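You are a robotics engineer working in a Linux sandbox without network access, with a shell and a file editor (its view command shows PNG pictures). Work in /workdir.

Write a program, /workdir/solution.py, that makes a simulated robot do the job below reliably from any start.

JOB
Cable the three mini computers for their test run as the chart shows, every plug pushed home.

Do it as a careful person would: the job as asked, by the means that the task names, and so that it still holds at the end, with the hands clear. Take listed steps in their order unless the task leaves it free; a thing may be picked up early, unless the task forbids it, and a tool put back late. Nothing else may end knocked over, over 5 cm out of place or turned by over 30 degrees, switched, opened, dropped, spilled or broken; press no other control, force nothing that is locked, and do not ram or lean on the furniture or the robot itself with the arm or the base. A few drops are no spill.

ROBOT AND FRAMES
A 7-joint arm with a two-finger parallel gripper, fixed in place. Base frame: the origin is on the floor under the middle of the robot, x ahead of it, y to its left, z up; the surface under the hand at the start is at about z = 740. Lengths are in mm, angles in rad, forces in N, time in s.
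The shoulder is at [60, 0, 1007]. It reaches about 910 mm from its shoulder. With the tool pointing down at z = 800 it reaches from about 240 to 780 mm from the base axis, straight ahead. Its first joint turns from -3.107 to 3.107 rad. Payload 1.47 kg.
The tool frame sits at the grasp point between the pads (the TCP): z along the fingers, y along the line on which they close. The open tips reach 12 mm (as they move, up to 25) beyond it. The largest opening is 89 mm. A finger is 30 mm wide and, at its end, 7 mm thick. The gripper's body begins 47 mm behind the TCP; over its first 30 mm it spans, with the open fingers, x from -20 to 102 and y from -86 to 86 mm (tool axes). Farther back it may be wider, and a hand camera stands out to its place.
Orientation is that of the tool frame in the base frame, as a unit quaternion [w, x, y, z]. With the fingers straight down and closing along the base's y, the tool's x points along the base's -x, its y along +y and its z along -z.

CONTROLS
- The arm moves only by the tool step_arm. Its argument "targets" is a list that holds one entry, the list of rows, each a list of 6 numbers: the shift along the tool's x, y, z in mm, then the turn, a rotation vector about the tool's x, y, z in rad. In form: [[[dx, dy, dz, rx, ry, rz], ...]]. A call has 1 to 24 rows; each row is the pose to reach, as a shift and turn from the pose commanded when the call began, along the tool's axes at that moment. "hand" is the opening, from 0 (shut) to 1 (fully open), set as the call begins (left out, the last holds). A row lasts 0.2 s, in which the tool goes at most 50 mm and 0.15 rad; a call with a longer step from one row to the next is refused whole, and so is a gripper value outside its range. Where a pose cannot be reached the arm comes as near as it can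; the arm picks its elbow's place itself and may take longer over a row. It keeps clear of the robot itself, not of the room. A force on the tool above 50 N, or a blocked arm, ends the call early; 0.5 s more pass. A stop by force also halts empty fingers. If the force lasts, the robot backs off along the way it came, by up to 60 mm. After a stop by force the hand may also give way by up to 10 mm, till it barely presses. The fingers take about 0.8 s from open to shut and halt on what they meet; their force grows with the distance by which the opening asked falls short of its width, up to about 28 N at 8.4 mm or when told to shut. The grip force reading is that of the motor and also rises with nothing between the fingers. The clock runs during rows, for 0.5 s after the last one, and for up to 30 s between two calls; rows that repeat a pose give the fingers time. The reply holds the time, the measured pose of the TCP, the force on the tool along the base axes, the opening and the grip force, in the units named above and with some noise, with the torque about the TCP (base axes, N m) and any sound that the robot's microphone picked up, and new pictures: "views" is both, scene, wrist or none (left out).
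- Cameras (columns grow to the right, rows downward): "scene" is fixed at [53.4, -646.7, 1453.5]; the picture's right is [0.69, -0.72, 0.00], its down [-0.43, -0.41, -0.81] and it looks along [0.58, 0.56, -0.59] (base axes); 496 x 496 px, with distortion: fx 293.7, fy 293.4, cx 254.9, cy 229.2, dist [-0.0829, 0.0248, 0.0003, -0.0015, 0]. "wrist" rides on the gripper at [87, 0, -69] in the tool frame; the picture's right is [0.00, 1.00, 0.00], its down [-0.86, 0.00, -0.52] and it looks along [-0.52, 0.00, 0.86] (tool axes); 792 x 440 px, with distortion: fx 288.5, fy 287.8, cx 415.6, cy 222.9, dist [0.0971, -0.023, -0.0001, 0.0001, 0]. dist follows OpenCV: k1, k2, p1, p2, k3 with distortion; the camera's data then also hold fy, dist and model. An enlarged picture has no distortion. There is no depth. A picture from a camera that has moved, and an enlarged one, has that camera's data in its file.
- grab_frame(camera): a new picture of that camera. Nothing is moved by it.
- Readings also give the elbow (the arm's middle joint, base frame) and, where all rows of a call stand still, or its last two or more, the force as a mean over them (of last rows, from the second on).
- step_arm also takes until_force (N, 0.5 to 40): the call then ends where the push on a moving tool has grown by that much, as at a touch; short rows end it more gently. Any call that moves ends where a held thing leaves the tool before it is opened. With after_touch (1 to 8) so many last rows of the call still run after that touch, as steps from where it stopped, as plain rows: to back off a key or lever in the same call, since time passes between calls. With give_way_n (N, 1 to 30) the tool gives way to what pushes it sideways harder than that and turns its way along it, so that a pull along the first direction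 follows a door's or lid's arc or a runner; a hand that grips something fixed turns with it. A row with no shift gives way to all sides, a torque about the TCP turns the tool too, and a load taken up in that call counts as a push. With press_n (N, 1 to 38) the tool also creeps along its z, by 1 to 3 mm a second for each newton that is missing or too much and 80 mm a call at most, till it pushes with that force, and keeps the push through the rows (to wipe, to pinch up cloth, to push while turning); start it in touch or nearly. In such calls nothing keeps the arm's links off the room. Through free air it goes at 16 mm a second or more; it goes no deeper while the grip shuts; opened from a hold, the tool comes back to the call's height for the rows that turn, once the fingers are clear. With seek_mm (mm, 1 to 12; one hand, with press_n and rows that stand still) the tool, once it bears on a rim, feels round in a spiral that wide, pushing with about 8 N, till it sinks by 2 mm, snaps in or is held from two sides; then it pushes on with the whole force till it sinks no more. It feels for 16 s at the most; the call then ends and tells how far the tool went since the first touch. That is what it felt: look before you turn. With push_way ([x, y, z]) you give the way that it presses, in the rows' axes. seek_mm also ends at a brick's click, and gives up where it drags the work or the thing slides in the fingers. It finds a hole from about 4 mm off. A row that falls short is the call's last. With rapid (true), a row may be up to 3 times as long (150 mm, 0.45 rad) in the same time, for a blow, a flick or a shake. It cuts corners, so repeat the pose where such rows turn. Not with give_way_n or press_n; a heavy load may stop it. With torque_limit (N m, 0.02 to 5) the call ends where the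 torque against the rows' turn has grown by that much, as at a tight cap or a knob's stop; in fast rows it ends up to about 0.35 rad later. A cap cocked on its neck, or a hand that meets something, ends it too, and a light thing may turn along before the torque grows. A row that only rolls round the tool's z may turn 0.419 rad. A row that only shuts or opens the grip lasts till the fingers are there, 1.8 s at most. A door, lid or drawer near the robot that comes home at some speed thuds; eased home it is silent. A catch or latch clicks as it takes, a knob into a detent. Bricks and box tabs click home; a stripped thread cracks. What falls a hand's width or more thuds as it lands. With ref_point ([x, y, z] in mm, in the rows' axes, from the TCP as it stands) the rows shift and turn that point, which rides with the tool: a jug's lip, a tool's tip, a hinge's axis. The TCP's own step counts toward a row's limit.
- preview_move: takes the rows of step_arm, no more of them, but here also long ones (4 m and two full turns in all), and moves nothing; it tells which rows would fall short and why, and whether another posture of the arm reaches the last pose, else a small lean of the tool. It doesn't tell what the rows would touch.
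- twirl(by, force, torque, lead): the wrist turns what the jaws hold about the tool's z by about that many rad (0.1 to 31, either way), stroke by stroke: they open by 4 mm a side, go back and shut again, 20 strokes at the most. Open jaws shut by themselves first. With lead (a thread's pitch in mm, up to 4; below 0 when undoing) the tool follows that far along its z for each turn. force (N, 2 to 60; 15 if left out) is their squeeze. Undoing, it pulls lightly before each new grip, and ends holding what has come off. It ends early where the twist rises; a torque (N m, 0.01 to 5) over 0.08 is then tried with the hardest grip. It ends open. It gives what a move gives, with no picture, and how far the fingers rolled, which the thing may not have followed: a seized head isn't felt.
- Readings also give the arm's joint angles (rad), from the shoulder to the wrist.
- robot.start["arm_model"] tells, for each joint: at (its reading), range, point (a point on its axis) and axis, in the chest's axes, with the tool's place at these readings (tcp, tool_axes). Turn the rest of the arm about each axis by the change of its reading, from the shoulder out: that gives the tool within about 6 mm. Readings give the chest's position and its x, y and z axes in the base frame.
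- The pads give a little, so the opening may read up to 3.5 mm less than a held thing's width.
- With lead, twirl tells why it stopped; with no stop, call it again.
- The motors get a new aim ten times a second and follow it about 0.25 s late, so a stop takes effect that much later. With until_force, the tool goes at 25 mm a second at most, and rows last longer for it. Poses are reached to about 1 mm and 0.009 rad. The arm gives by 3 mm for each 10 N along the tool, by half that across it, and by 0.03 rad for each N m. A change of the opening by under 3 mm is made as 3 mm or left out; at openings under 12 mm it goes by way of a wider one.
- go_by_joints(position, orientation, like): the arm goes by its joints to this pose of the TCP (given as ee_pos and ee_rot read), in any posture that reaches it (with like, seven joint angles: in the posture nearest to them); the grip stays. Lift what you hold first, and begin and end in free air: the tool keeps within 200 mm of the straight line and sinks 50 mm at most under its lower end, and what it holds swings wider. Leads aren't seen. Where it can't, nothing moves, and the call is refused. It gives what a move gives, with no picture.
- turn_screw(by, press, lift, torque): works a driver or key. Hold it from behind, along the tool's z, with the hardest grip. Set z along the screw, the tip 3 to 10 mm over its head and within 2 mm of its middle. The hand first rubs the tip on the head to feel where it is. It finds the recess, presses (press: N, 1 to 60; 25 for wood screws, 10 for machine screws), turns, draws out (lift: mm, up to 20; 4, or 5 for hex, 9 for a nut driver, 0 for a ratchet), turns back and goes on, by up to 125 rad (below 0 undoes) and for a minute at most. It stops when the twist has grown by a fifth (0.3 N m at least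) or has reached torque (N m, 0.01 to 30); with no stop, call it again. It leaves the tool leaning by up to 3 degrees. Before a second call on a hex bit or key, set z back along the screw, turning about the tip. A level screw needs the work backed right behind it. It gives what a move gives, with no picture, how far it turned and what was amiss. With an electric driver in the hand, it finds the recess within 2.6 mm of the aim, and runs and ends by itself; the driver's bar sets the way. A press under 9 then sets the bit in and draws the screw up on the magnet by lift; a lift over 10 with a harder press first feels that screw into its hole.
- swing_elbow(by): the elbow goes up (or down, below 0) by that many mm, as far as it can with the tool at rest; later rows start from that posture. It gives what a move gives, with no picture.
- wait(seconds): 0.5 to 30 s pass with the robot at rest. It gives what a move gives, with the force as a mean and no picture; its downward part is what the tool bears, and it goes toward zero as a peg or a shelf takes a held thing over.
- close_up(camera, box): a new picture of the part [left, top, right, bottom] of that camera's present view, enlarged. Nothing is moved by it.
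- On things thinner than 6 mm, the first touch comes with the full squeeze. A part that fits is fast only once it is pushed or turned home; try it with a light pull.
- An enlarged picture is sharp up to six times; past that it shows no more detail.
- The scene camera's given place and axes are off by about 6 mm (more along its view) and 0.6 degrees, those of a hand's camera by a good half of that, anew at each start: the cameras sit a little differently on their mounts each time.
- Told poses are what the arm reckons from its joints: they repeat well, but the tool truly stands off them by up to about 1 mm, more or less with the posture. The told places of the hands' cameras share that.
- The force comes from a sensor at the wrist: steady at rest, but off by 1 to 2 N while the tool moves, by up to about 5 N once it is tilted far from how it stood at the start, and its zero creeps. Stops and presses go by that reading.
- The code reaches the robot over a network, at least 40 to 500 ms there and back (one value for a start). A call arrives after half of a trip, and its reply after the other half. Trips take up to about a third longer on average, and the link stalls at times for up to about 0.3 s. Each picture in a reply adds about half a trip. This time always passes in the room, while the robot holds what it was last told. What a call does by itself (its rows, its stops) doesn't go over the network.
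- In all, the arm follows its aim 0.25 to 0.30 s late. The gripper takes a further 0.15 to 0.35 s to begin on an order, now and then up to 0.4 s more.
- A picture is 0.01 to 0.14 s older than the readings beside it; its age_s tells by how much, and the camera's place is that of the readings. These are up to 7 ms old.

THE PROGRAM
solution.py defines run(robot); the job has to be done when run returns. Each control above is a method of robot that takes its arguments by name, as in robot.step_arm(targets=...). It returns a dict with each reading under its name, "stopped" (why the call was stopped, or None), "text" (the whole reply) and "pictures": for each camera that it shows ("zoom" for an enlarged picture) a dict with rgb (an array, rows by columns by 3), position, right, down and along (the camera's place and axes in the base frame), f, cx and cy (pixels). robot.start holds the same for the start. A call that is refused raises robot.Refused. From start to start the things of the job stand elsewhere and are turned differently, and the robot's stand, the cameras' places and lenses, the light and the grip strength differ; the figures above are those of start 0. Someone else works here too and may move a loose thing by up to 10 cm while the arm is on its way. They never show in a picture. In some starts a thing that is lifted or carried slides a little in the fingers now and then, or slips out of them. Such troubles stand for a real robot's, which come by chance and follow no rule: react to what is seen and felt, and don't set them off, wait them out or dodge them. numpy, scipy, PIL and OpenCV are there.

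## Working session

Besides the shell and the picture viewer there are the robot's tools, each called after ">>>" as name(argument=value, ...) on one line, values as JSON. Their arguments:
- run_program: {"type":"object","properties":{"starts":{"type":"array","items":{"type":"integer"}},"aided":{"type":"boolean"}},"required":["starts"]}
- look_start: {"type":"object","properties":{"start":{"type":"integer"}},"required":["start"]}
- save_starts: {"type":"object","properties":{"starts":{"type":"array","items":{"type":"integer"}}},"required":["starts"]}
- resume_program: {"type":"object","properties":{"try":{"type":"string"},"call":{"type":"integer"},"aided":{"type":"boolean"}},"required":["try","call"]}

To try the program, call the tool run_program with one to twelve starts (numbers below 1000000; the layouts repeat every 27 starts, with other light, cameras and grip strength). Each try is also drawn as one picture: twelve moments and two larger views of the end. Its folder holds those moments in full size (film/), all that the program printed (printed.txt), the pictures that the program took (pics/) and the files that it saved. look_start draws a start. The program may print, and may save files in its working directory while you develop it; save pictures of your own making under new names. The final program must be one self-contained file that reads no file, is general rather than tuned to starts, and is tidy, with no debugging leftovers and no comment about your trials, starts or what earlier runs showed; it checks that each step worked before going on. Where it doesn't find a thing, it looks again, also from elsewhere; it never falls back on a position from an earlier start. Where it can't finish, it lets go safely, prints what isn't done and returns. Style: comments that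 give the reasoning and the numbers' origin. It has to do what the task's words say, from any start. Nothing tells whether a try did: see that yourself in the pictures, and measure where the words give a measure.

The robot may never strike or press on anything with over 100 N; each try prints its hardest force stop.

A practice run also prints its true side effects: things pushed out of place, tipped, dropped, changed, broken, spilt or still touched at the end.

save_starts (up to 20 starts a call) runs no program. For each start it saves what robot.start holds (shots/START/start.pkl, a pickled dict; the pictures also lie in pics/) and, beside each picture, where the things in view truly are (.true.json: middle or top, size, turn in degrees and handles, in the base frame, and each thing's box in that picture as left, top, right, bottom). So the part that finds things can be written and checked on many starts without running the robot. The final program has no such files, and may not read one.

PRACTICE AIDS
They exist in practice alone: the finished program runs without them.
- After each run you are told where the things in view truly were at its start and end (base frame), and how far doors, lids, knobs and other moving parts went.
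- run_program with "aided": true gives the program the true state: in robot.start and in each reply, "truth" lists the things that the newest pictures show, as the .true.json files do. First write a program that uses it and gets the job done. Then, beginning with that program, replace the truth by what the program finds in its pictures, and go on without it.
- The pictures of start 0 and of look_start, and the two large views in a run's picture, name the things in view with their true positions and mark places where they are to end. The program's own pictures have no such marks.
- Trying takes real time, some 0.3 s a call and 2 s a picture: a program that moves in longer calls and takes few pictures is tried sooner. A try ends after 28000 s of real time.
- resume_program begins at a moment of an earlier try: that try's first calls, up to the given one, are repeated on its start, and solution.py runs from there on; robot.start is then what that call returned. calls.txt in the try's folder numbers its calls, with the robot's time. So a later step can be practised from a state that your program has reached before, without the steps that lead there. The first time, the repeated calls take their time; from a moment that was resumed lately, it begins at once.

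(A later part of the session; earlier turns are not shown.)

```bash
cd /workdir/my; cat src/g_job.py
```

```text
# ---------------------------------------------------------------- the job

CARRY = 85.0         # height of a carried plug above the bench: over the boxes and the arched cords
EYE = 228.0          # height of the camera for a survey: the open fingers pass 50 mm over the boxes
COLUMNS = np.array([360, 215, 70])      # of a survey of the whole bench, to each side of the green computer
TOUCH = 5.0          # N; well above the sensor's noise, and about the least that pulls a plug out
STEPS = 70           # fourteen plugs, and four more tries for each
EASY = 4.0           # a grasp that costs more has something under a finger
TILTS = (0.08, 0.16, 0.24, 0.32, 0.4)    # forward: that adds reach, and keeps the hand off the boxes
AXIS = np.array([0, 0, 1.6])     # a socket's axis, from the middle of its mouth as the camera sees it

Lead = namedtuple("Lead", "colour ends path")    # the left end first; the path runs from it
Held = namedtuple("Held", "plug centre tilt")    # its centre in the tool's axes; the tool's tilt against it
Option = namedtuple("Option", "cost plug socket side grasp direct")


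def distance(a, b):
    return np.linalg.norm(a.centre - b.centre)


def pose_for(held, centre, yaw):
    """The tool's pose that holds the plug level at centre."""
    tool = tool_frame(yaw, held.tilt)
    return centre - tool @ held.centre, tool


class Job:
    def __init__(self, robot):
        self.arm = Arm(robot)
        self.rail = None
        self.plugged = {}         # socket's name: the plug in it
        self.leads = []           # the leads that still have a loose end, as last seen
        self.postponed = set()    # links whose lead was hard to get at
        self.failures = Counter()     # for each link, the fruitless steps in a row
        self.doubtful = set()     # sockets whose plugs may not be home
        self.surveys = 0

    # ------------------------------------------------------------ looking

    def look_from(self, x, y, height=EYE, tilts=(-0.25, -0.1, 0.05, 0.2, 0.35), retreat=230):
        """A picture from above this spot.  Out of reach, the hand tilts forward and retreats to keep it in view."""
        arm, green = self.arm, self.rail.state[1]
        for tilt in tilts:
            eye = np.array([max(x - retreat * (tilt - tilts[0]), self.rail.face(y) - 350),
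                            np.clip(y, green - 420, green + 420), self.rail.bench + height])
            yaw = arm.side * max(arm.side * np.arctan2(eye[1], eye[0] + 70) + 0.2, 0)    # off the wrist's stop
            tool = tool_frame(yaw, tilt)
            tcp = eye - tool @ CAMERA_SEAT
            if arm.posture(tcp, tool, arm.side) is not None:
                break
        return arm.look(tcp, tool)

    def turn_to(self, y):
        """Ready the wrist for looking at the bench around y."""
        self.arm.take_side(self.arm.side if y * self.arm.side < 80 else -self.arm.side)

    def look_along(self, offsets):
        """Two staggered rows of pictures, at these distances from the green computer."""
        face, green = self.rail.state[:2]
        jitter = 25 * (self.surveys % 3 - 1)
        spots = [((face - 130, green + y + 30 + jitter), (face - 335, green + y - 30 + jitter)) for y in offsets]
        return [self.look_from(*spot) for k, pair in enumerate(spots) for spot in pair[::(-1) ** k]]

    def look_at_sockets(self):
        """The boxes from five sides and 230 mm off, for the calibration."""
        side = self.arm.side
        target = self.rail.state[:3] + (0, 200 if side < 0 else -130, 0)
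        views = []
        for yaw, tilt, roll in ((0, 0.5, 0), (0.7 * side, 0.3, 0), (0, 0, 0), (0, 0.3, 0.4), (0, 0.3, -0.4)):
            tool = tool_frame(yaw, tilt, roll)
            views.append(self.arm.look(target - tool @ (CAMERA_SEAT + 230 * np.array([-0.45, 0, 0.89])), tool))
        return views

    def prepare(self):
        """Find the rail, calibrate arm and camera on its sockets, and find the leads."""
        arm = self.arm
        arm.take_side(arm.side, anew=True)
        for x, y in ((380, 0), (340, -60), (420, 60), (400, -130)):
            self.rail = Rail.find(arm.look(np.array([x, y, 1000.0]), tool_frame(0, 0.6)), 740.0)
            if self.rail is None:
                continue
            sockets, bench = [], []
            for first in (True, False):
                if not first:
                    arm.take_side(-arm.side)
                sockets += self.look_at_sockets()
                bench += self.look_along(-arm.side * COLUMNS)
            if self.rail.calibrate(sockets + bench, arm.model):
                arm.note(arm.reply)
                self.take_stock(bench, COLOURS)
                return True
        return False

    def take_stock(self, views, colours, middle=None):
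        """Carve the scene, all of it or the part around middle, and bring the leads up to date."""
        face, green = self.rail.state[:2]
        right, left = (green - 520, green + 540) if middle is None else (middle - 280, middle + 280)
        views = [view if view.labels is not None else view.label(self.rail) for view in views]
        scene = Scene(views, self.rail, (face - 440, right), (face + 40, left))
        found = []
        for colour in colours:
            leads = self.pair_up(scene, colour)
            earlier = [lead for lead in self.leads if lead.colour == colour]
            for lead in leads[:len(earlier)]:
                earlier.remove(min(earlier, key=lambda old: self.change(old, lead.ends)))
            earlier = earlier[:len(self.open_links(colour)) - len(leads)]
            self.leads = [lead for lead in self.leads if lead.colour != colour] + leads + earlier
            found += leads
        return scene, found

    @staticmethod
    def change(lead, ends):
        """How unlike the lead's last places these two plugs lie: from 0 to about 10."""
        return min(sum(min(distance(a, b) / 12, 4.5) + distance(a, b) / 300 for a, b in zip(lead.ends, order))
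                   for order in (ends, ends[::-1]))

    def pair_up(self, scene, colour):
        """Which plugs belong to one lead: by its cord, and by where its ends lay before."""
        links = self.open_links(colour)
        if not links:
            return []
        plugs = [self.plugged[name] for link in links for name in link[1:] if name in self.plugged]
        plugs += [plug for plug in scene.find_plugs(colour)
                  if all(distance(plug, seated) > 16 for seated in self.plugged.values())][:2 * len(links) + 2]
        # With all of them in sight they must pair up; otherwise a pair has to prove itself.
        worth = 100 if len(plugs) >= 2 * len(links) else 29
        pairs = []
        for i, a in enumerate(plugs[:-1]):
            for b, (cost, path) in zip(plugs[i + 1:], scene.trace(a, plugs[i + 1:])):
                folded = 2 + min(abs(distance(a, b) - 42) / 8 + abs(wrap(a.yaw - b.yaw)) / 0.25, 8)
                prior = min([folded] + [self.change(lead, (a, b)) for lead in self.leads if lead.colour == colour])
                if bool(a.socket) != bool(b.socket):
                    # A plug that still lies where another lead ended belongs to that lead.
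                    prior += 12 * any(distance(b, end) < 8 for lead in self.leads if a not in lead.ends
                                      and lead.colour == colour for end in lead.ends)
                if cost > 25:
                    cost, path = 25, np.array([a.tail, b.tail])
                ends, across = (a, b), np.cross((0, 0, 1), a.axes[:, 0] + b.axes[:, 0])
                if (a.centre - b.centre) @ across < 0:
                    ends, path = (b, a), path[::-1]
                if not (a.socket and b.socket):
                    pairs.append((cost + prior - 8 * (a.score + b.score - 1.7) - worth, Lead(colour, ends, path)))
        choices = (choice for count in range(len(links) + 1) for choice in itertools.combinations(pairs, count)
                   if len({plug for _, lead in choice for plug in lead.ends}) == 2 * count)
        return [lead for _, lead in min(choices, key=lambda choice: sum(cost for cost, _ in choice))]

    def survey(self, link, lead):
        """Look closely at where the lead was: (scene, the lead as it lies now or None)."""
        views, scene = [], None
        for attempt in range(3):
            x, y, _ = np.mean([plug.centre for plug in lead.ends if not plug.socket], 0)
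            face = self.rail.face(y)
            x = min(x, face - 95)       # any nearer, the wrist would come close to the wall
            self.surveys += 1
            self.turn_to(y)
            # No two views share a row or a column, or parallel cords would leave ghosts between them.
            spread = (-1) ** self.surveys * (1 + 0.25 * attempt)
            spots = [(x - 15, -55, EYE), (x - 150, -125, 250), (face - 310, -50, 270),
                     (face - 335, 110, 270), (x - 130, 15, EYE), (x - 60, 95, EYE)]
            # The lead may have been moved meanwhile, so old pictures are a last resort.
            views = views * (attempt == 2) + [self.look_from(at, y + spread * dy, height) for at, dy, height in spots]
            scene, found = self.take_stock(views, [link.colour], y)
            found = [new for new in found if self.serves(new, link)]
            if found:
                new = min(found, key=lambda new: self.change(lead, new.ends))
                loose = [plug for plug in new.ends if not plug.socket]
                clear = all(plug.score > 0.55 and abs(plug.centre[1] - y) < 130 for plug in loose)
                # Among like leads a begun one must be traced, and another should be the one that was meant.
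                alone, begun = len(self.open_links(link.colour)) == 1, len(loose) == 1
                meant = alone or begun or attempt > 0 or self.change(lead, new.ends) < 4
                if attempt == 2 or (clear and meant and (alone or not begun or len(new.path) > 2)):
                    return scene, new
                lead = new if meant else lead
        return scene, None

    def survey_all(self):
        self.surveys += 1
        views = []
        for side in (self.arm.side, -self.arm.side):
            self.arm.take_side(side)
            views += self.look_along(-side * COLUMNS)
        self.take_stock(views, COLOURS)

    def inspect(self):
        """Look down on the seated plugs, and doubt those whose rear ends are not where they belong."""
        views = []
        for side in (self.arm.side, -self.arm.side):
            self.arm.take_side(side)
            for y in self.rail.state[1] + 45 - side * np.array([305, 220, 130, 45]):
                views.append(self.look_from(self.rail.face(y) - 80, y, EYE, (0.05, 0.2, 0.35), 0).label(self.rail))
        for name, plug in self.plugged.items():
            near = sorted(views, key=lambda view: abs(view.position[1] - plug.centre[1]))[:2]
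            out = np.array([0, 1, 2.5, 4, 6, 8, 10])
            likeness = np.array([Plug(plug.colour, plug.centre + AXIS / 2 - d * plug.axes[:, 0], plug.axes).likeness(near)
                                 for d in out])
            if likeness[out < 2].max() < max(likeness[out > 2].max(), 0.35):
                self.doubtful.add(name)

    # ------------------------------------------------------------ planning

    def open_links(self, colour=None):
        return [link for link in CHART if colour in (None, link.colour)
                and not (link.left in self.plugged and link.right in self.plugged)]

    def serves(self, lead, link):
        return lead.colour == link.colour and (
            {plug.socket for plug in lead.ends if plug.socket} == {name for name in link[1:] if name in self.plugged})

    def home(self, name, colour):
        """The plug as it sits when it is home: its body flush with the box."""
        axes = frame(-self.rail.state[3])
        plug = Plug(colour, self.rail.socket(name) - axes[:, 0] * BODY / 2, axes)
        plug.socket, plug.score = name, 0.9
        return plug

    def covering(self, link, lead):
        """How much of the lead would lie under the link's cord, which arches out like half an ellipse."""
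        left, right = self.rail.socket(link.left), self.rail.socket(link.right)
        span = left[1] - right[1]
        axes = BODY + BOOT + 0.45 * np.sqrt(CORD_LENGTH[link.colour] ** 2 - span ** 2) + 25, span / 2 + 30
        points = np.r_[[plug.centre for plug in lead.ends], lead.path]
        radius = np.linalg.norm((points - (left + right) / 2)[:, :2] / axes, axis=1)
        under = np.clip((1.15 - radius) / 0.3, 0, 1)
        return under[:2].sum() + 0.5 * under[2:].mean()

    def choose(self):
        """The next link and its lead: one that is begun, else the first in the order that buries least."""
        links = self.open_links()
        begun = [link for link in links if link.left in self.plugged or link.right in self.plugged]
        waiting = [(link, lead) for link in sorted(begun, key=self.failures.__getitem__)
                   for lead in self.leads if self.serves(lead, link)]
        if waiting and self.failures[waiting[0][0]] < 6:
            return waiting[0]
        links = [link for link in links if link not in begun]
        fitting = [[k for k, lead in enumerate(self.leads) if self.serves(lead, link)] for link in links]
        fitting = [ks + [None] * (len(ks) < len(self.open_links(link.colour))) * 1 for ks, link in zip(fitting, links)]
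        best = np.inf, waiting[0] if waiting else (None, None)
        for picks in itertools.product(*fitting):
            jobs = [(link, self.leads[k]) for link, k in zip(links, picks) if k is not None]
            if not jobs or len(set(picks) - {None}) < len(jobs):
                continue
            cover = np.array([[self.covering(link, lead) for _, lead in jobs] for link, _ in jobs])
            orders = np.array(list(itertools.permutations(range(len(jobs)))))
            costs = np.array([4.0 * (link in self.postponed) + self.failures[link] / 2 for link, _ in jobs])[orders[:, 0]]
            for i, j in itertools.combinations(range(len(jobs)), 2):
                costs += cover[orders[:, i], orders[:, j]]
            # Like leads go to the nearest links.
            travel = sum(abs(plug.centre[1] - self.rail.socket(name)[1]) ** 2 / 200 ** 2
                         for link, lead in jobs for plug, name in zip(lead.ends, link[1:]))
            cost = costs.min() + travel + 100 * (len(links) - len(jobs))
            if cost < best[0]:
                best = cost, jobs[orders[costs.argmin(), 0]]
        return best[1]

    def fixed(self):
        """Points on what the hand must not touch: the rail and the seated plugs."""
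        box = lattice(np.linspace(-1.8, 1, 8), (-1, 0, 1), (-1, 1)).reshape(-1, 3)
        return np.concatenate([self.rail.shell()] + [plug.centre + box * plug.half for plug in self.plugged.values()])

    def tilts(self, things, side):
        """The tilts at which the arm reaches all of these things, and can push on those in sockets."""
        def reaches(thing, tilt):
            tcp, tool = Grasp(6.5, (5, 5), tilt, False).pose(thing, self.rail.bench)
            return self.arm.posture(tcp + thing.axes[:, 0] * 45 * GIVE * bool(thing.socket), tool, side) is not None

        return [tilt for tilt in TILTS if all(reaches(thing, tilt) for thing in things)]

    def best_option(self, link, lead, scene):
        """Which end to take, with which end of the wrist's range, and how."""
        todo = [name for name in link[1:] if name not in self.plugged]
        options = []
        for plug, name in zip([plug for plug in lead.ends if not plug.socket], todo):
            home = self.home(name, link.colour)
            cost = distance(plug, home) / 200
            if len(todo) == 2:
                # Once this end is in, the cord's spring turns the other outward, which fixes the wrist's side.
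                other, side = (link.right, -1) if name == link.left else (link.left, 1)
                cost += 3 * (not self.tilts([self.home(other, link.colour)], side))
            for direct, side in itertools.product((True, False), (self.arm.side, -self.arm.side)):
                tilts = self.tilts([plug, home] if direct else [plug], side)
                if tilts:
                    grasp = plan_grasp(plug, scene, self.fixed(), (6.5, 10, 14, 18, 21), tilts[:1] + tilts[2::2])
                    options.append(Option(cost + grasp.cost + 3 * (not direct), plug, name, side, grasp, direct))
                    break
        return min(options, key=lambda option: option.cost + 10 * (option.grasp.cost > EASY), default=None)

    def free_spot(self, lead, plug, scene, steps):
        """The one of these steps that brings the plug to the most open piece of bench."""
        points = scene.obstacles[0]
        own = cKDTree(np.r_[lead.path, plug.centre + np.outer(np.arange(-24, 15, 4), plug.axes[:, 0])])
        points = points[own.query(points)[0] > plug.half[1] + 4][::3]
        spots = plug.centre + steps
        room = np.linalg.norm(points[:, :2] - spots[:, None, :2], axis=-1)
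        cost = np.clip((48 - room) / 20, 0, 1).sum(1) / 15 + np.linalg.norm(steps, axis=1) / 100
        depth = self.rail.face(spots[:, 1]) - spots[:, 0]
        cost += np.maximum(75 - depth, 0) + np.maximum(depth - 260, 0) / 5
        cost += np.maximum(np.hypot(*spots[:, :2].T) - 720, 0) + 50 * (scene.at(spots) == UNKNOWN)
        for end in lead.ends:
            if end.socket:
                cost += np.maximum(np.linalg.norm(spots - end.tail, axis=1) - CORD_LENGTH[end.colour] + 40, 0)
        return steps[cost.argmin()]

    # ------------------------------------------------------------ handling

    def holds(self, thing):
        # A square plug may lie rolled by its cord and be caught across its corners; its round nose won't mind.
        return -1.6 < self.arm.opening - 2 * thing.half[1] < (5.5 if 2 * thing.half[1] == POWER.width else 1.6)

    def withdraw(self, opening):
        """Let go and rise clear."""
        arm, clear = self.arm, self.rail.bench + TIP + HOVER
        arm.grip(max(opening, arm.opening + 5))
        if clear > arm.tcp[2] + 1 and not arm.move(np.r_[arm.tcp[0] - 6, arm.tcp[1], clear], guard=TOUCH):
            # Something hangs on a finger: more room lets it drop.
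            arm.grip(min(arm.opening + 12, FULLY_OPEN))
            arm.move(np.r_[arm.tcp[0] - 8, arm.tcp[1], clear], guard=2 * TOUCH)
        arm.move(np.r_[arm.tcp[:2], clear + 30], opening=FULLY_OPEN)

    def hover(self, thing, grasp):
        tcp, tool = grasp.pose(thing, self.rail.bench)
        return self.arm.look(tcp + grasp.entry - HOVER * tool[:, 2] / -tool[2, 2], tool).label(self.rail)

    def close_on(self, thing, grasp):
        """From hovering over it, go down and shut the fingers.  False if something was in the way."""
        arm = self.arm
        tcp, tool = grasp.pose(thing, self.rail.bench)
        over = tcp - tool[:, 2] * (15 if grasp.entry.any() else 16)     # the tips just above a plug
        arm.grip(grasp.opening(thing))
        if not arm.move(over + grasp.entry, tool, guard=TOUCH):
            return False
        if not arm.settle(over, tool, TOUCH, min(0.6 * min(grasp.gaps), 1.3)):
            return False
        arm.move(tcp, tool, stride=3, guard=4)
        # Resting on a cord the tips still have the upper half of a plug between them.
        if not arm.is_at(tcp, tool, 2.5 if grasp.shallow else 5.5):
            return False
        arm.grip(0)
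        return True

    def take(self, thing, grasp):
        """Grasp it and bring it back under where the fingers came down."""
        arm = self.arm
        if self.close_on(thing, grasp) and self.holds(thing):
            centre = (thing.centre - arm.tcp) @ arm.tool * (1, 0, 1)
            held = Held(thing, centre, np.arcsin(arm.tool[:, 2] @ heading(thing.yaw)) - thing.pitch)
            if not grasp.entry.any() or (arm.move(arm.tcp + (0, 0, 6), guard=TOUCH)
                                         and arm.move(arm.tcp + grasp.entry, guard=TOUCH)):
                return held
        self.withdraw(grasp.opening(thing))
        return None

    def pick(self, option, scene, wary):
        """Lift the plug, if a last look shows it still there."""
        arm, plug = self.arm, option.plug
        arm.take_side(option.side)
        view = self.hover(plug, option.grasp)
        if plug.likeness([view]) < (0.5 * plug.score - 0.1 if wary else -0.3):
            return None
        held = self.take(plug.fit(scene.views + [view], self.rail.bench), option.grasp)
        if held:
            arm.move(arm.tcp + (0, 0, self.rail.bench + CARRY - plug.centre[2]), guard=TOUCH)
        return held

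    def put_down(self, held, centre, yaw):
        """Lay the plug on the bench there, or where the cord lets it go."""
        arm, plug = self.arm, held.plug
        if self.holds(plug):
            tcp, tool = pose_for(held, np.r_[centre[:2], self.rail.bench + plug.half[2]], yaw)
            arm.move(np.r_[tcp[:2], max(arm.tcp[2], tcp[2] + 60)], tool, guard=TOUCH)
            arm.move(np.r_[arm.tcp[:2], tcp[2] + 10], guard=4)
            arm.move(np.r_[arm.tcp[:2], tcp[2] + 0.5], stride=3, guard=4)
        plug.centre = np.r_[(arm.tcp + arm.tool @ held.centre)[:2], self.rail.bench + plug.half[2]]
        self.withdraw(2 * plug.half[1] + 10)

    def push_home(self, way, rest, snaps):
        """Push harder by stages, to one stage past the snap.  True if that was heard."""
        arm = self.arm
        for force in (22, 30, 38, 38):       # plugs take up to about 35 N
            snapped = arm.heard["snap"] > snaps
            # A side load makes the nose bind, so the hand steps aside from it.
            load = arm.force - rest
            arm.press(way, force, 0.6 * GIVE * (load - way * (load @ way)))
            if snapped:
                break
        if arm.heard["snap"] == snaps:
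            arm.nudge(way * 7 * GIVE, 4)     # 45 N: just under the robot's own limit
        arm.ease(way, rest)
        return arm.heard["snap"] > snaps

    def insert(self, held, name):
        """Carry the plug to the socket and push it in.  False: it is still in the hand, or lost."""
        arm, home = self.arm, self.home(name, held.plug.colour)
        tcp, tool = pose_for(held, home.centre + AXIS, home.yaw)
        way = home.axes[:, 0]
        mouth = tcp - way * home.kind.nose      # where the nose meets the face
        front = mouth - way * 4
        above = front - way * 8 + (0, 0, CARRY - SOCKET_HEIGHT)
        if not (self.holds(home) and arm.move(above, tool, guard=TOUCH) and self.holds(home)
                and arm.move(front, tool, guard=TOUCH) and arm.settle(front, tool, TOUCH, 0.7) and self.holds(home)):
            return False
        rest, snaps = arm.force, arm.heard["snap"]

        # A nose that has found its socket slides in by 3 mm or more under a light push.
        arm.move(mouth + way * 2, tool, stride=1.5)
        inside = (mouth @ way + 2 if (rest - arm.force) @ way < 3 else min(mouth @ way + 2, arm.tcp @ way + 1.6))
        arm.press(way, 14)
        if arm.tcp @ way < inside:       # it stands on the rim
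            arm.ease(way, rest)
            arm.move(mouth - way, tool, stride=2)
            arm.press(way, 16, seek_mm=6)
        if (arm.tcp @ way > inside or arm.heard["snap"] > snaps) and self.push_home(way, rest, snaps):
            self.plugged[name] = home
            return True
        arm.ease(way, rest)
        if self.holds(home) and not arm.move(arm.tcp - way * ((arm.tcp - above) @ way), stride=2, guard=6):
            self.plugged[name] = home       # it is fast in the socket, and gets a push with a new grip
            self.doubtful.add(name)
            return True
        arm.move(above, guard=TOUCH)
        return False

    def press_again(self, name):
        """Take hold of a seated plug and push it home; the fingers tell if it is there at all."""
        arm, plug = self.arm, self.plugged[name]
        side = max((arm.side, -arm.side), key=lambda side: len(self.tilts([plug], side)))
        grasp = Grasp(8, (4, 4), min(self.tilts([plug], side), default=TILTS[-1]), False)
        arm.take_side(side, anew=True)
        self.hover(plug, grasp)
        rest = arm.force
        if self.close_on(plug, grasp):
            if arm.opening > plug.kind.width - 2.5:
                arm.press(plug.axes[:, 0], 14)
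                self.push_home(plug.axes[:, 0], rest, arm.heard["snap"])
            else:
                del self.plugged[name]
                self.leads = [lead for lead in self.leads if plug not in lead.ends]
        self.withdraw(grasp.opening(plug))

    def pull_out(self, lead, plug, scene):
        """Draw a plug that the fingers can't get at into the open, by its own cord."""
        arm = self.arm
        path = lead.path[::1 if plug is lead.ends[0] else -1]
        if len(path) < 3:
            path = plug.tail - np.outer(np.arange(0, 45, 5), plug.axes[:, 0])
        path = ndimage.uniform_filter1d(path, 3, axis=0, mode="nearest")
        options = []
        for k in range(4, min(len(path) - 3, 34), 3):
            along = path[k - 3] - path[k + 3]
            cord = Plug(plug.colour, path[k], frame(np.arctan2(along[1], along[0])))
            cord.half = np.array([FINGER, CORD_RADIUS, CORD_RADIUS])
            for side in (arm.side, -arm.side):
                tilts = self.tilts([cord], side)
                if tilts:
                    grasp = plan_grasp(cord, scene, self.fixed(), (0,), tilts[:1])
                    options.append((grasp.cost + 0.1 * k + 5 * grasp.shallow, cord, grasp, side))
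                    break
        if not options:
            return False
        _, cord, grasp, side = min(options, key=lambda option: option[0])
        if grasp.cost > 2 * EASY:
            return False
        steps = np.concatenate([r * heading(cord.yaw + np.pi + np.linspace(-1.2, 1.2, 9)) for r in (40, 60, 80, 105)])
        step = self.free_spot(lead, plug, scene, steps)
        arm.take_side(side)
        self.hover(cord, grasp)
        if self.take(cord, grasp):
            start = arm.tcp
            arm.move(start + (0, 0, 8), guard=TOUCH)
            arm.move(arm.tcp + step, guard=TOUCH)
            plug.centre = plug.centre + (arm.tcp - start) * (1, 1, 0)
            self.withdraw(16)
        return True

    def advance(self, link, lead):
        """One step toward this link: plug an end in (True), or make that possible."""
        failures = self.failures[link]
        scene, lead = self.survey(link, lead)
        if lead is None:
            self.postponed.add(link)
            self.survey_all()
            return False
        option = self.best_option(link, lead, scene)
        hard = option is None or option.grasp.cost > EASY
        begun = any(plug.socket for plug in lead.ends)
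        if hard and not begun and link not in self.postponed and len(self.open_links()) > 1:
            self.postponed.add(link)      # taking the others away may free it
            return False
        # What has failed twice is not tried again on a plug that lies just as it did.
        if (hard and failures % 3 < 2) or (not hard and failures % 3 == 2):
            plug = option.plug if option else next(plug for plug in lead.ends if not plug.socket)
            if self.pull_out(lead, plug, scene):
                return False
        if option is None or option.grasp.cost > 5 * EASY:
            return False
        plug, origin = option.plug, option.plug.centre.copy()
        held = self.pick(option, scene, wary=failures == 0)
        if held is None:
            return False
        if option.direct and self.insert(held, option.socket):
            self.withdraw(plug.kind.width + 8)
            self.leads = [old for old in self.leads if old is not lead]
            if link in self.open_links():
                ends = tuple(self.plugged[option.socket] if end is plug else end for end in lead.ends)
                self.leads.append(Lead(lead.colour, ends, lead.path))
            return True
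        # Lying flat and pointing away from the robot it can be taken anew with the wrist at either end.
        spot = origin + self.free_spot(lead, plug, scene, lattice(*[np.arange(-120, 121, 20)] * 2, (0,)).reshape(-1, 3))
        bearing = np.arctan2(spot[1], spot[0])
        self.put_down(held, spot, bearing if option.direct else bearing - 0.1 * option.side)
        return False

    def work(self, steps):
        """Go on till all plugs are in and have been seen or felt to be home."""
        pops, inspected = self.arm.heard["pop"], False
        for _ in range(steps):
            if self.doubtful:
                self.press_again(self.doubtful.pop())
            elif self.arm.heard["pop"] > pops or not (self.open_links() or inspected):
                pops, inspected = self.arm.heard["pop"], True
                self.inspect()
            elif not self.open_links():
                return
            else:
                inspected = False
                link, lead = self.choose()
                if link is None:
                    self.survey_all()
                elif self.advance(link, lead):
                    self.failures[link] = 0
                    self.postponed.clear()
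                else:
                    self.failures[link] += 1
                    if self.failures[link] % 4 == 0:     # it may be after the wrong thing
                        self.survey_all()


def run(robot):
    job = Job(robot)
    if job.prepare():
        job.work(STEPS)
    job.arm.move(np.r_[job.arm.tcp[:2], 950])
    job.arm.move(np.array([380.0, job.arm.tcp[1] / 2, 1000.0]))
    for link in job.open_links():
        print(f"Not done: {link.left} to {link.right}")
```

```bash
cd /workdir/my; cat src/b_view.py src/c_rail.py
```

```text
# ---------------------------------------------------------------- pictures

# What the wide-open fingers hide, as (y, z) in the tool's plane x = 0, with a margin.
FINGER_OUTLINE = ((51, 34), (68, 34), (70, -12), (110, -50), (0, -50), (0, -26), (35, -26), (35, 3))


class View:
    """One picture of the wrist camera, freed of distortion."""

    def __init__(self, reply, model, camera="wrist"):
        picture = reply["pictures"][camera]
        self.told = tcp, tool = told_pose(reply)
        self.jacobian = model.forward(np.array(reply["joint angles"]))[2]
        self.seat = (np.array(picture["position"], float) - tcp) @ tool
        self.aim = Rotation.from_matrix([picture[k] for k in ("right", "down", "along")]).as_matrix() @ tool
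        # The told centre counts from a pixel's corner, OpenCV from its middle.
        self.K = np.array([[picture["f"], 0, picture["cx"] - 0.5],
                           [0, picture.get("fy", picture["f"]), picture["cy"] - 0.5], [0, 0, 1]])
        rgb = np.ascontiguousarray(picture["rgb"])
        self.size = rgb.shape[1::-1]
        u, v = cv2.initUndistortRectifyMap(self.K, np.array(picture.get("dist", [0.0] * 5), float),
                                           None, self.K, self.size, cv2.CV_32FC1)
        self.rgb = cv2.remap(rgb, u, v, cv2.INTER_CUBIC, borderMode=cv2.BORDER_REPLICATE)
        self.inside = (u > 1) & (u < self.size[0] - 2) & (v > 1) & (v < self.size[1] - 2)
        self.labels = None
        self.correct(model)

    def correct(self, model):
        self.tcp, self.tool = model.true_pose(self.told, self.jacobian)
        self.position = self.tcp + self.tool @ (self.seat + model.errors[7:10])
        self.matrix = self.K @ self.aim @ (self.tool @ turn(model.errors[10:])).T

    def project(self, points):
        h = (points - self.position) @ self.matrix.T
        return h[..., :2] / np.maximum(h[..., 2:], 1e-3)

    def rays(self, pixels):
        pixels = np.asarray(pixels, float)
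        return np.concatenate([pixels, np.ones_like(pixels[..., :1])], -1) @ np.linalg.inv(self.matrix).T

    def at_height(self, pixels, z):
        rays = self.rays(pixels)
        return self.position + rays * (z - self.position[2]) / np.minimum(rays[..., 2:], -1e-3)

    def sample(self, image, points, interpolation=cv2.INTER_LINEAR):
        """The image's values at a two-dimensional array of points in space."""
        return cv2.remap(image, self.project(points).astype(np.float32), None, interpolation)

    def unhidden(self):
        """Pixels that show the room and not the open fingers."""
        mask = self.inside.astype(np.uint8)
        for side in (1, -1):
            outline = np.array([(0, side * y, z) for y, z in FINGER_OUTLINE]) @ self.tool.T + self.tcp
            cv2.fillPoly(mask, [self.project(outline).round().astype(np.int32)], 0)
        return mask > 0

    def label(self, rail):
        """Class the pixels that look at the bench in front of the rail."""
        pixels = lattice(np.arange(self.size[1]), np.arange(self.size[0]))[..., ::-1]
        ground = self.at_height(pixels, rail.bench)
        # Farther than 450 mm a cord is under three pixels wide.
        usable = self.unhidden() & (np.linalg.norm(ground - self.position, axis=-1) < 450)
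        usable &= ground[..., 0] < rail.face(0) + 70
        for share in (0, 0.1, 0.2, 0.3):
            usable &= ~rail.covers(ground + share * (self.position - ground), 3)
        self.labels = np.zeros(usable.shape, np.uint8)
        on_bench = usable & (ground[..., 0] > rail.face(0) - rail.DEPTH)
        if on_bench.sum() < 1000:
            return self
        self.labels[:] = classify(self.rgb, on_bench) * usable
        return self


def square(size):
    return np.ones((size, size), np.uint8)


def grown(mask, pixels):
    return cv2.dilate(mask.astype(np.uint8), square(2 * pixels + 1)) > 0


def classify(rgb, on_bench):
    """Class each pixel as bench or as a lead's colour, judging by the bench around it."""
    image = cv2.GaussianBlur(rgb.astype(np.float32), (0, 0), 0.5) + 1
    image /= bench_tint(image[on_bench][::3])
    light = cv2.morphologyEx(cv2.GaussianBlur(image.min(-1), (0, 0), 2), cv2.MORPH_CLOSE, square(61))
    image /= cv2.GaussianBlur(light, (0, 0), 6)[..., None]
    r, g, b = cv2.split(image)
    weakest = image.min(-1)      # low on every lead, whatever its colour
    hue, saturation, value = cv2.split(cv2.cvtColor(image, cv2.COLOR_RGB2HSV))
    peak = cv2.dilate(saturation * (saturation * value > 0.15), square(5))
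    coloured = (peak > 0.36) & (saturation > np.maximum(0.6 * peak, 0.27))
    by_hue = np.array([RED, YELLOW, GREEN, BLUE, RED], np.uint8)[np.digitize(hue, (25, 85, 180, 290))]
    # A contact shadow can be as dark as a black lead, but it keeps the bench's tint, against
    # which black plastic is a fifth bluer.  A far cord is paler, but a thin sharp line.
    shade = g - 2.2 * np.clip(cv2.GaussianBlur(b / r, (0, 0), 0.8) - 1, 0, 0.2)
    thin = cv2.morphologyEx(weakest, cv2.MORPH_BLACKHAT, square(7)) > 0.3
    black = ((shade < 0.29) | thin) & (g < 0.7) & ~grown(coloured, 2)
    black = ndimage.binary_opening(black, square(2))
    labels = np.where(coloured, by_hue, np.where(black, BLACK, BENCH)).astype(np.uint8)
    # Blur mixes light, not pixel values: a lead's edge is where half the bench's light is reached.
    linear = np.minimum(weakest, 1.1) ** 2.2
    bright, dark = cv2.dilate(linear, square(5)), cv2.erode(linear, square(5))
    fringe = (linear < (bright + dark) / 2) & (bright > dark + 0.35)
    for _ in range(2):
        wider = cv2.dilate(labels, cv2.getStructuringElement(cv2.MORPH_CROSS, (3, 3)))
        labels = np.where((labels == BENCH) & fringe, wider, labels)
    return labels


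def bench_tint(pixels):
    """The bench's colour, from pixels that mostly show it."""
    usual = np.median(pixels, 0)
    if usual.max() < 248:
        return usual / usual[1]
    # Overexposed: only the soft shadows keep the tint.  They are the most yellow of the pale pixels.
    pale = pixels[(pixels.max(1) < 250) & (pixels.min(1) > 0.72 * pixels.max(1)) & (pixels[:, 1] > 170)]
    if len(pale) < 10:
        return np.ones(3, np.float32)
    yellowness = pale[:, 0] / pale[:, 2]
    shadows = pale[yellowness >= np.percentile(yellowness, 60)]
    return np.median(shadows / shadows[:, 1:2], 0)


# ---------------------------------------------------------------- the rail

FACE_STEP = 0.5      # mm per pixel in straightened pictures of the boxes' faces


def face_grid(half_y, half_z):
    z, y = np.meshgrid(np.arange(-half_z, half_z + 0.01, FACE_STEP),
                       np.arange(-half_y, half_y + 0.01, FACE_STEP), indexing="ij")
    return y, z


def mouth_distance(kind, y, z):
    """Signed distance from the rim of a socket."""
    if kind is POWER:
        return np.hypot(y, z) - kind.mouth[0]
    return np.maximum(abs(y) - kind.mouth[0], abs(z) - kind.mouth[1])


def match_face(view, centre, distance, span, rim_only):
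    """Find sockets (given as distances from their rims) near centre: (likeness, place)."""
    half_z, half_y = (np.array(distance.shape) - 1) * FACE_STEP / 2
    ends = centre + np.outer((-1, 1), (0, half_y - 4, 0))
    rays = ends - view.position
    # Range squared over depth is the blur across the face: beyond 650 over two mm per pixel.
    if (np.sum(rays ** 2, 1) > 650 * rays[:, 0]).any():
        return 0.0, centre
    if not view.sample(view.inside.astype(np.uint8), ends[None]).all():
        return 0.0, centre
    y, z = face_grid(half_y + span, half_z + span)
    image = view.sample(view.rgb, centre + np.stack([0 * y, y, z], -1)).max(-1).astype(np.float32)
    if rim_only:     # on the dark boxes only the bright rim stands out
        model = np.exp(-(distance / 0.8) ** 2 / 2).astype(np.float32)
        image = cv2.GaussianBlur(image, (0, 0), 0.7)
        model, image = (a - cv2.GaussianBlur(a, (0, 0), 3) for a in (model, image))
    else:
        model = cv2.GaussianBlur(np.clip(distance / FACE_STEP + 0.5, 0, 1).astype(np.float32), (0, 0), 1.5)
    score = cv2.matchTemplate(image, model, cv2.TM_CCOEFF_NORMED)
    j, i = np.unravel_index(score.argmax(), score.shape)
    if not (0 < j < score.shape[0] - 1 and 0 < i < score.shape[1] - 1):
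        return 0.0, centre
    shift = [k + 0.5 * (a - c) / (a - 2 * b + c - 1e-9)
             for k, (a, b, c) in ((i, score[j, i - 1:i + 2]), (j, score[j - 1:j + 2, i]))]
    return score[j, i], centre + np.r_[0, np.array(shift) * FACE_STEP - span]


class Rail:
    """Where the row of boxes stands, and the bench under it."""
    ENDS = -353.0, 445.0     # of the rail, from the green computer
    DEPTH = 405.0    # from the sockets to the bench's front edge

    def __init__(self, x, y, bench):
        # Middle of the green computer's sockets, the rail's slopes in x and z, each box's own shift.
        self.state = np.r_[x, y, bench + SOCKET_HEIGHT, np.zeros(2 + len(BOXES))]
        self.bench = bench

    @classmethod
    def find(cls, view, bench):
        """A first guess from the lower edge of the green computer, the largest green patch."""
        hue, saturation, _ = cv2.split(cv2.cvtColor(view.rgb, cv2.COLOR_RGB2HSV))
        green = ((hue > 45) & (hue < 85) & (saturation > 90) & view.unhidden()).astype(np.uint8)
        count, patches, stats, _ = cv2.connectedComponentsWithStats(
            cv2.morphologyEx(green, cv2.MORPH_OPEN, np.ones((7, 7), np.uint8)))
        for k in 1 + np.argsort(-stats[1:count, cv2.CC_STAT_AREA])[:3]:
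            points = view.at_height(np.argwhere(patches == k)[:, ::-1], bench + SOCKET_HEIGHT + BOX_BOTTOM)
            x = np.percentile(points[:, 0], 1)
            edge = points[points[:, 0] < x + 15, 1]
            if 85 < np.ptp(edge) < 150:      # the box is 116 wide
                return cls(x, (edge.min() + edge.max()) / 2, bench)
        return None

    def place(self, box, along):
        x, y, z, slope_x, slope_z = self.state[:5]
        shift = self.state[5 + list(BOXES).index(box)]
        return np.array([x + slope_x * along, y + along + shift, z + slope_z * along])

    def socket(self, name):
        return self.place(*SOCKETS[name][:2])

    def face(self, y):
        return self.state[0] + self.state[3] * (y - self.state[1])

    def covers(self, points, margin):
        """Are these points in the rail or its boxes, or nearer to them than margin?"""
        along = points[..., 1] - self.state[1]
        return ((points[..., 0] > self.face(points[..., 1]) - margin) & (points[..., 2] < self.state[2] + BOX_TOP + margin)
                & (along > self.ENDS[0] - margin) & (along < self.ENDS[1] + margin))

    def shell(self):
        """Points on the front, top and right end of the rail; its foot runs on past the hub."""
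        along, heights = np.arange(*self.ENDS, 4), (2, 8, 14, 25, 38, 50, 62, 74)
        hub_end = BOXES["HUB"][0] - 60
        points = np.concatenate([part.reshape(-1, 3) for part in (
            lattice((0,), along, heights), lattice((12, 24, 36, 48, 60), along[::2], (74,)),
            lattice(np.arange(4, 60, 4), (self.ENDS[0], hub_end), heights))])
        points = points[(points[:, 1] >= hub_end) | (points[:, 2] <= 25)] + (0, self.state[1], self.bench)
        points[:, 0] += self.face(points[:, 1])
        return points

    def sight_socket(self, view, name, span):
        """Where this view shows the socket on the face, or None."""
        box, _, kind = SOCKETS[name]
        dark = box in ("MONITOR", "NETWORK")
        likeness, place = match_face(view, self.socket(name), mouth_distance(kind, *face_grid(11, 8)), span, dark)
        return place if likeness > (0.45 if dark else 0.7) else None

    def sight_box(self, view, box, span):
        middle, row = BOXES[box]
        y, z = face_grid(50, 9)
        distance = np.min([mouth_distance(kind, y - PITCH * (1 - i), z) for i, (_, kind) in enumerate(row)], 0)
        likeness, place = match_face(view, self.place(box, middle), distance, span, False)
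        return place if likeness > 0.55 else None

    def adjust(self, sightings, model):
        """Fit the rail and the arm's errors together to the sightings; the median miss in px."""
        # Joints err by a few mrad, the mount by some 4 mm and 0.4 degrees; the boxes are clamped.
        spread = np.r_[[0.003] * 7, [4] * 3, [0.008] * 3, 30, 30, 10, 0.02, 0.001, [0.5] * len(BOXES)]
        expected = np.r_[np.zeros(13), self.state[:3], np.zeros(len(self.state) - 3)]

        def misses(x):
            model.errors, self.state = x[:13].copy(), x[13:].copy()
            out = []
            for view, seen in sightings.items():
                view.correct(model)
                out += [view.project(self.place(box, along)) - pixel for box, along, pixel in seen]
            return np.ravel(out)

        best = least_squares(lambda x: np.r_[misses(x) / 0.4, (x - expected) / spread],
                             np.r_[model.errors, self.state], loss="soft_l1", x_scale=spread).x
        return np.median(abs(misses(best)))

    def calibrate(self, views, model):
        """First by whole boxes, then by single sockets.  True if the views came to agree."""
        for span in (16, 4, 2.5):
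            sightings = {}
            for view in views:
                view.correct(model)
                if span > 10:
                    seen = [(box, BOXES[box][0], self.sight_box(view, box, span))
                            for box in ("RED", "GREEN", "BLUE", "HUB")]
                else:
                    seen = [(s.box, s.along, self.sight_socket(view, name, span)) for name, s in SOCKETS.items()]
                sightings[view] = [(box, along, view.project(p)) for box, along, p in seen if p is not None]
            if sum(len(seen) > 0 for seen in sightings.values()) < 4:
                return False
            miss = self.adjust(sightings, model)
        self.bench = self.state[2] - SOCKET_HEIGHT
        return miss < 0.5
```

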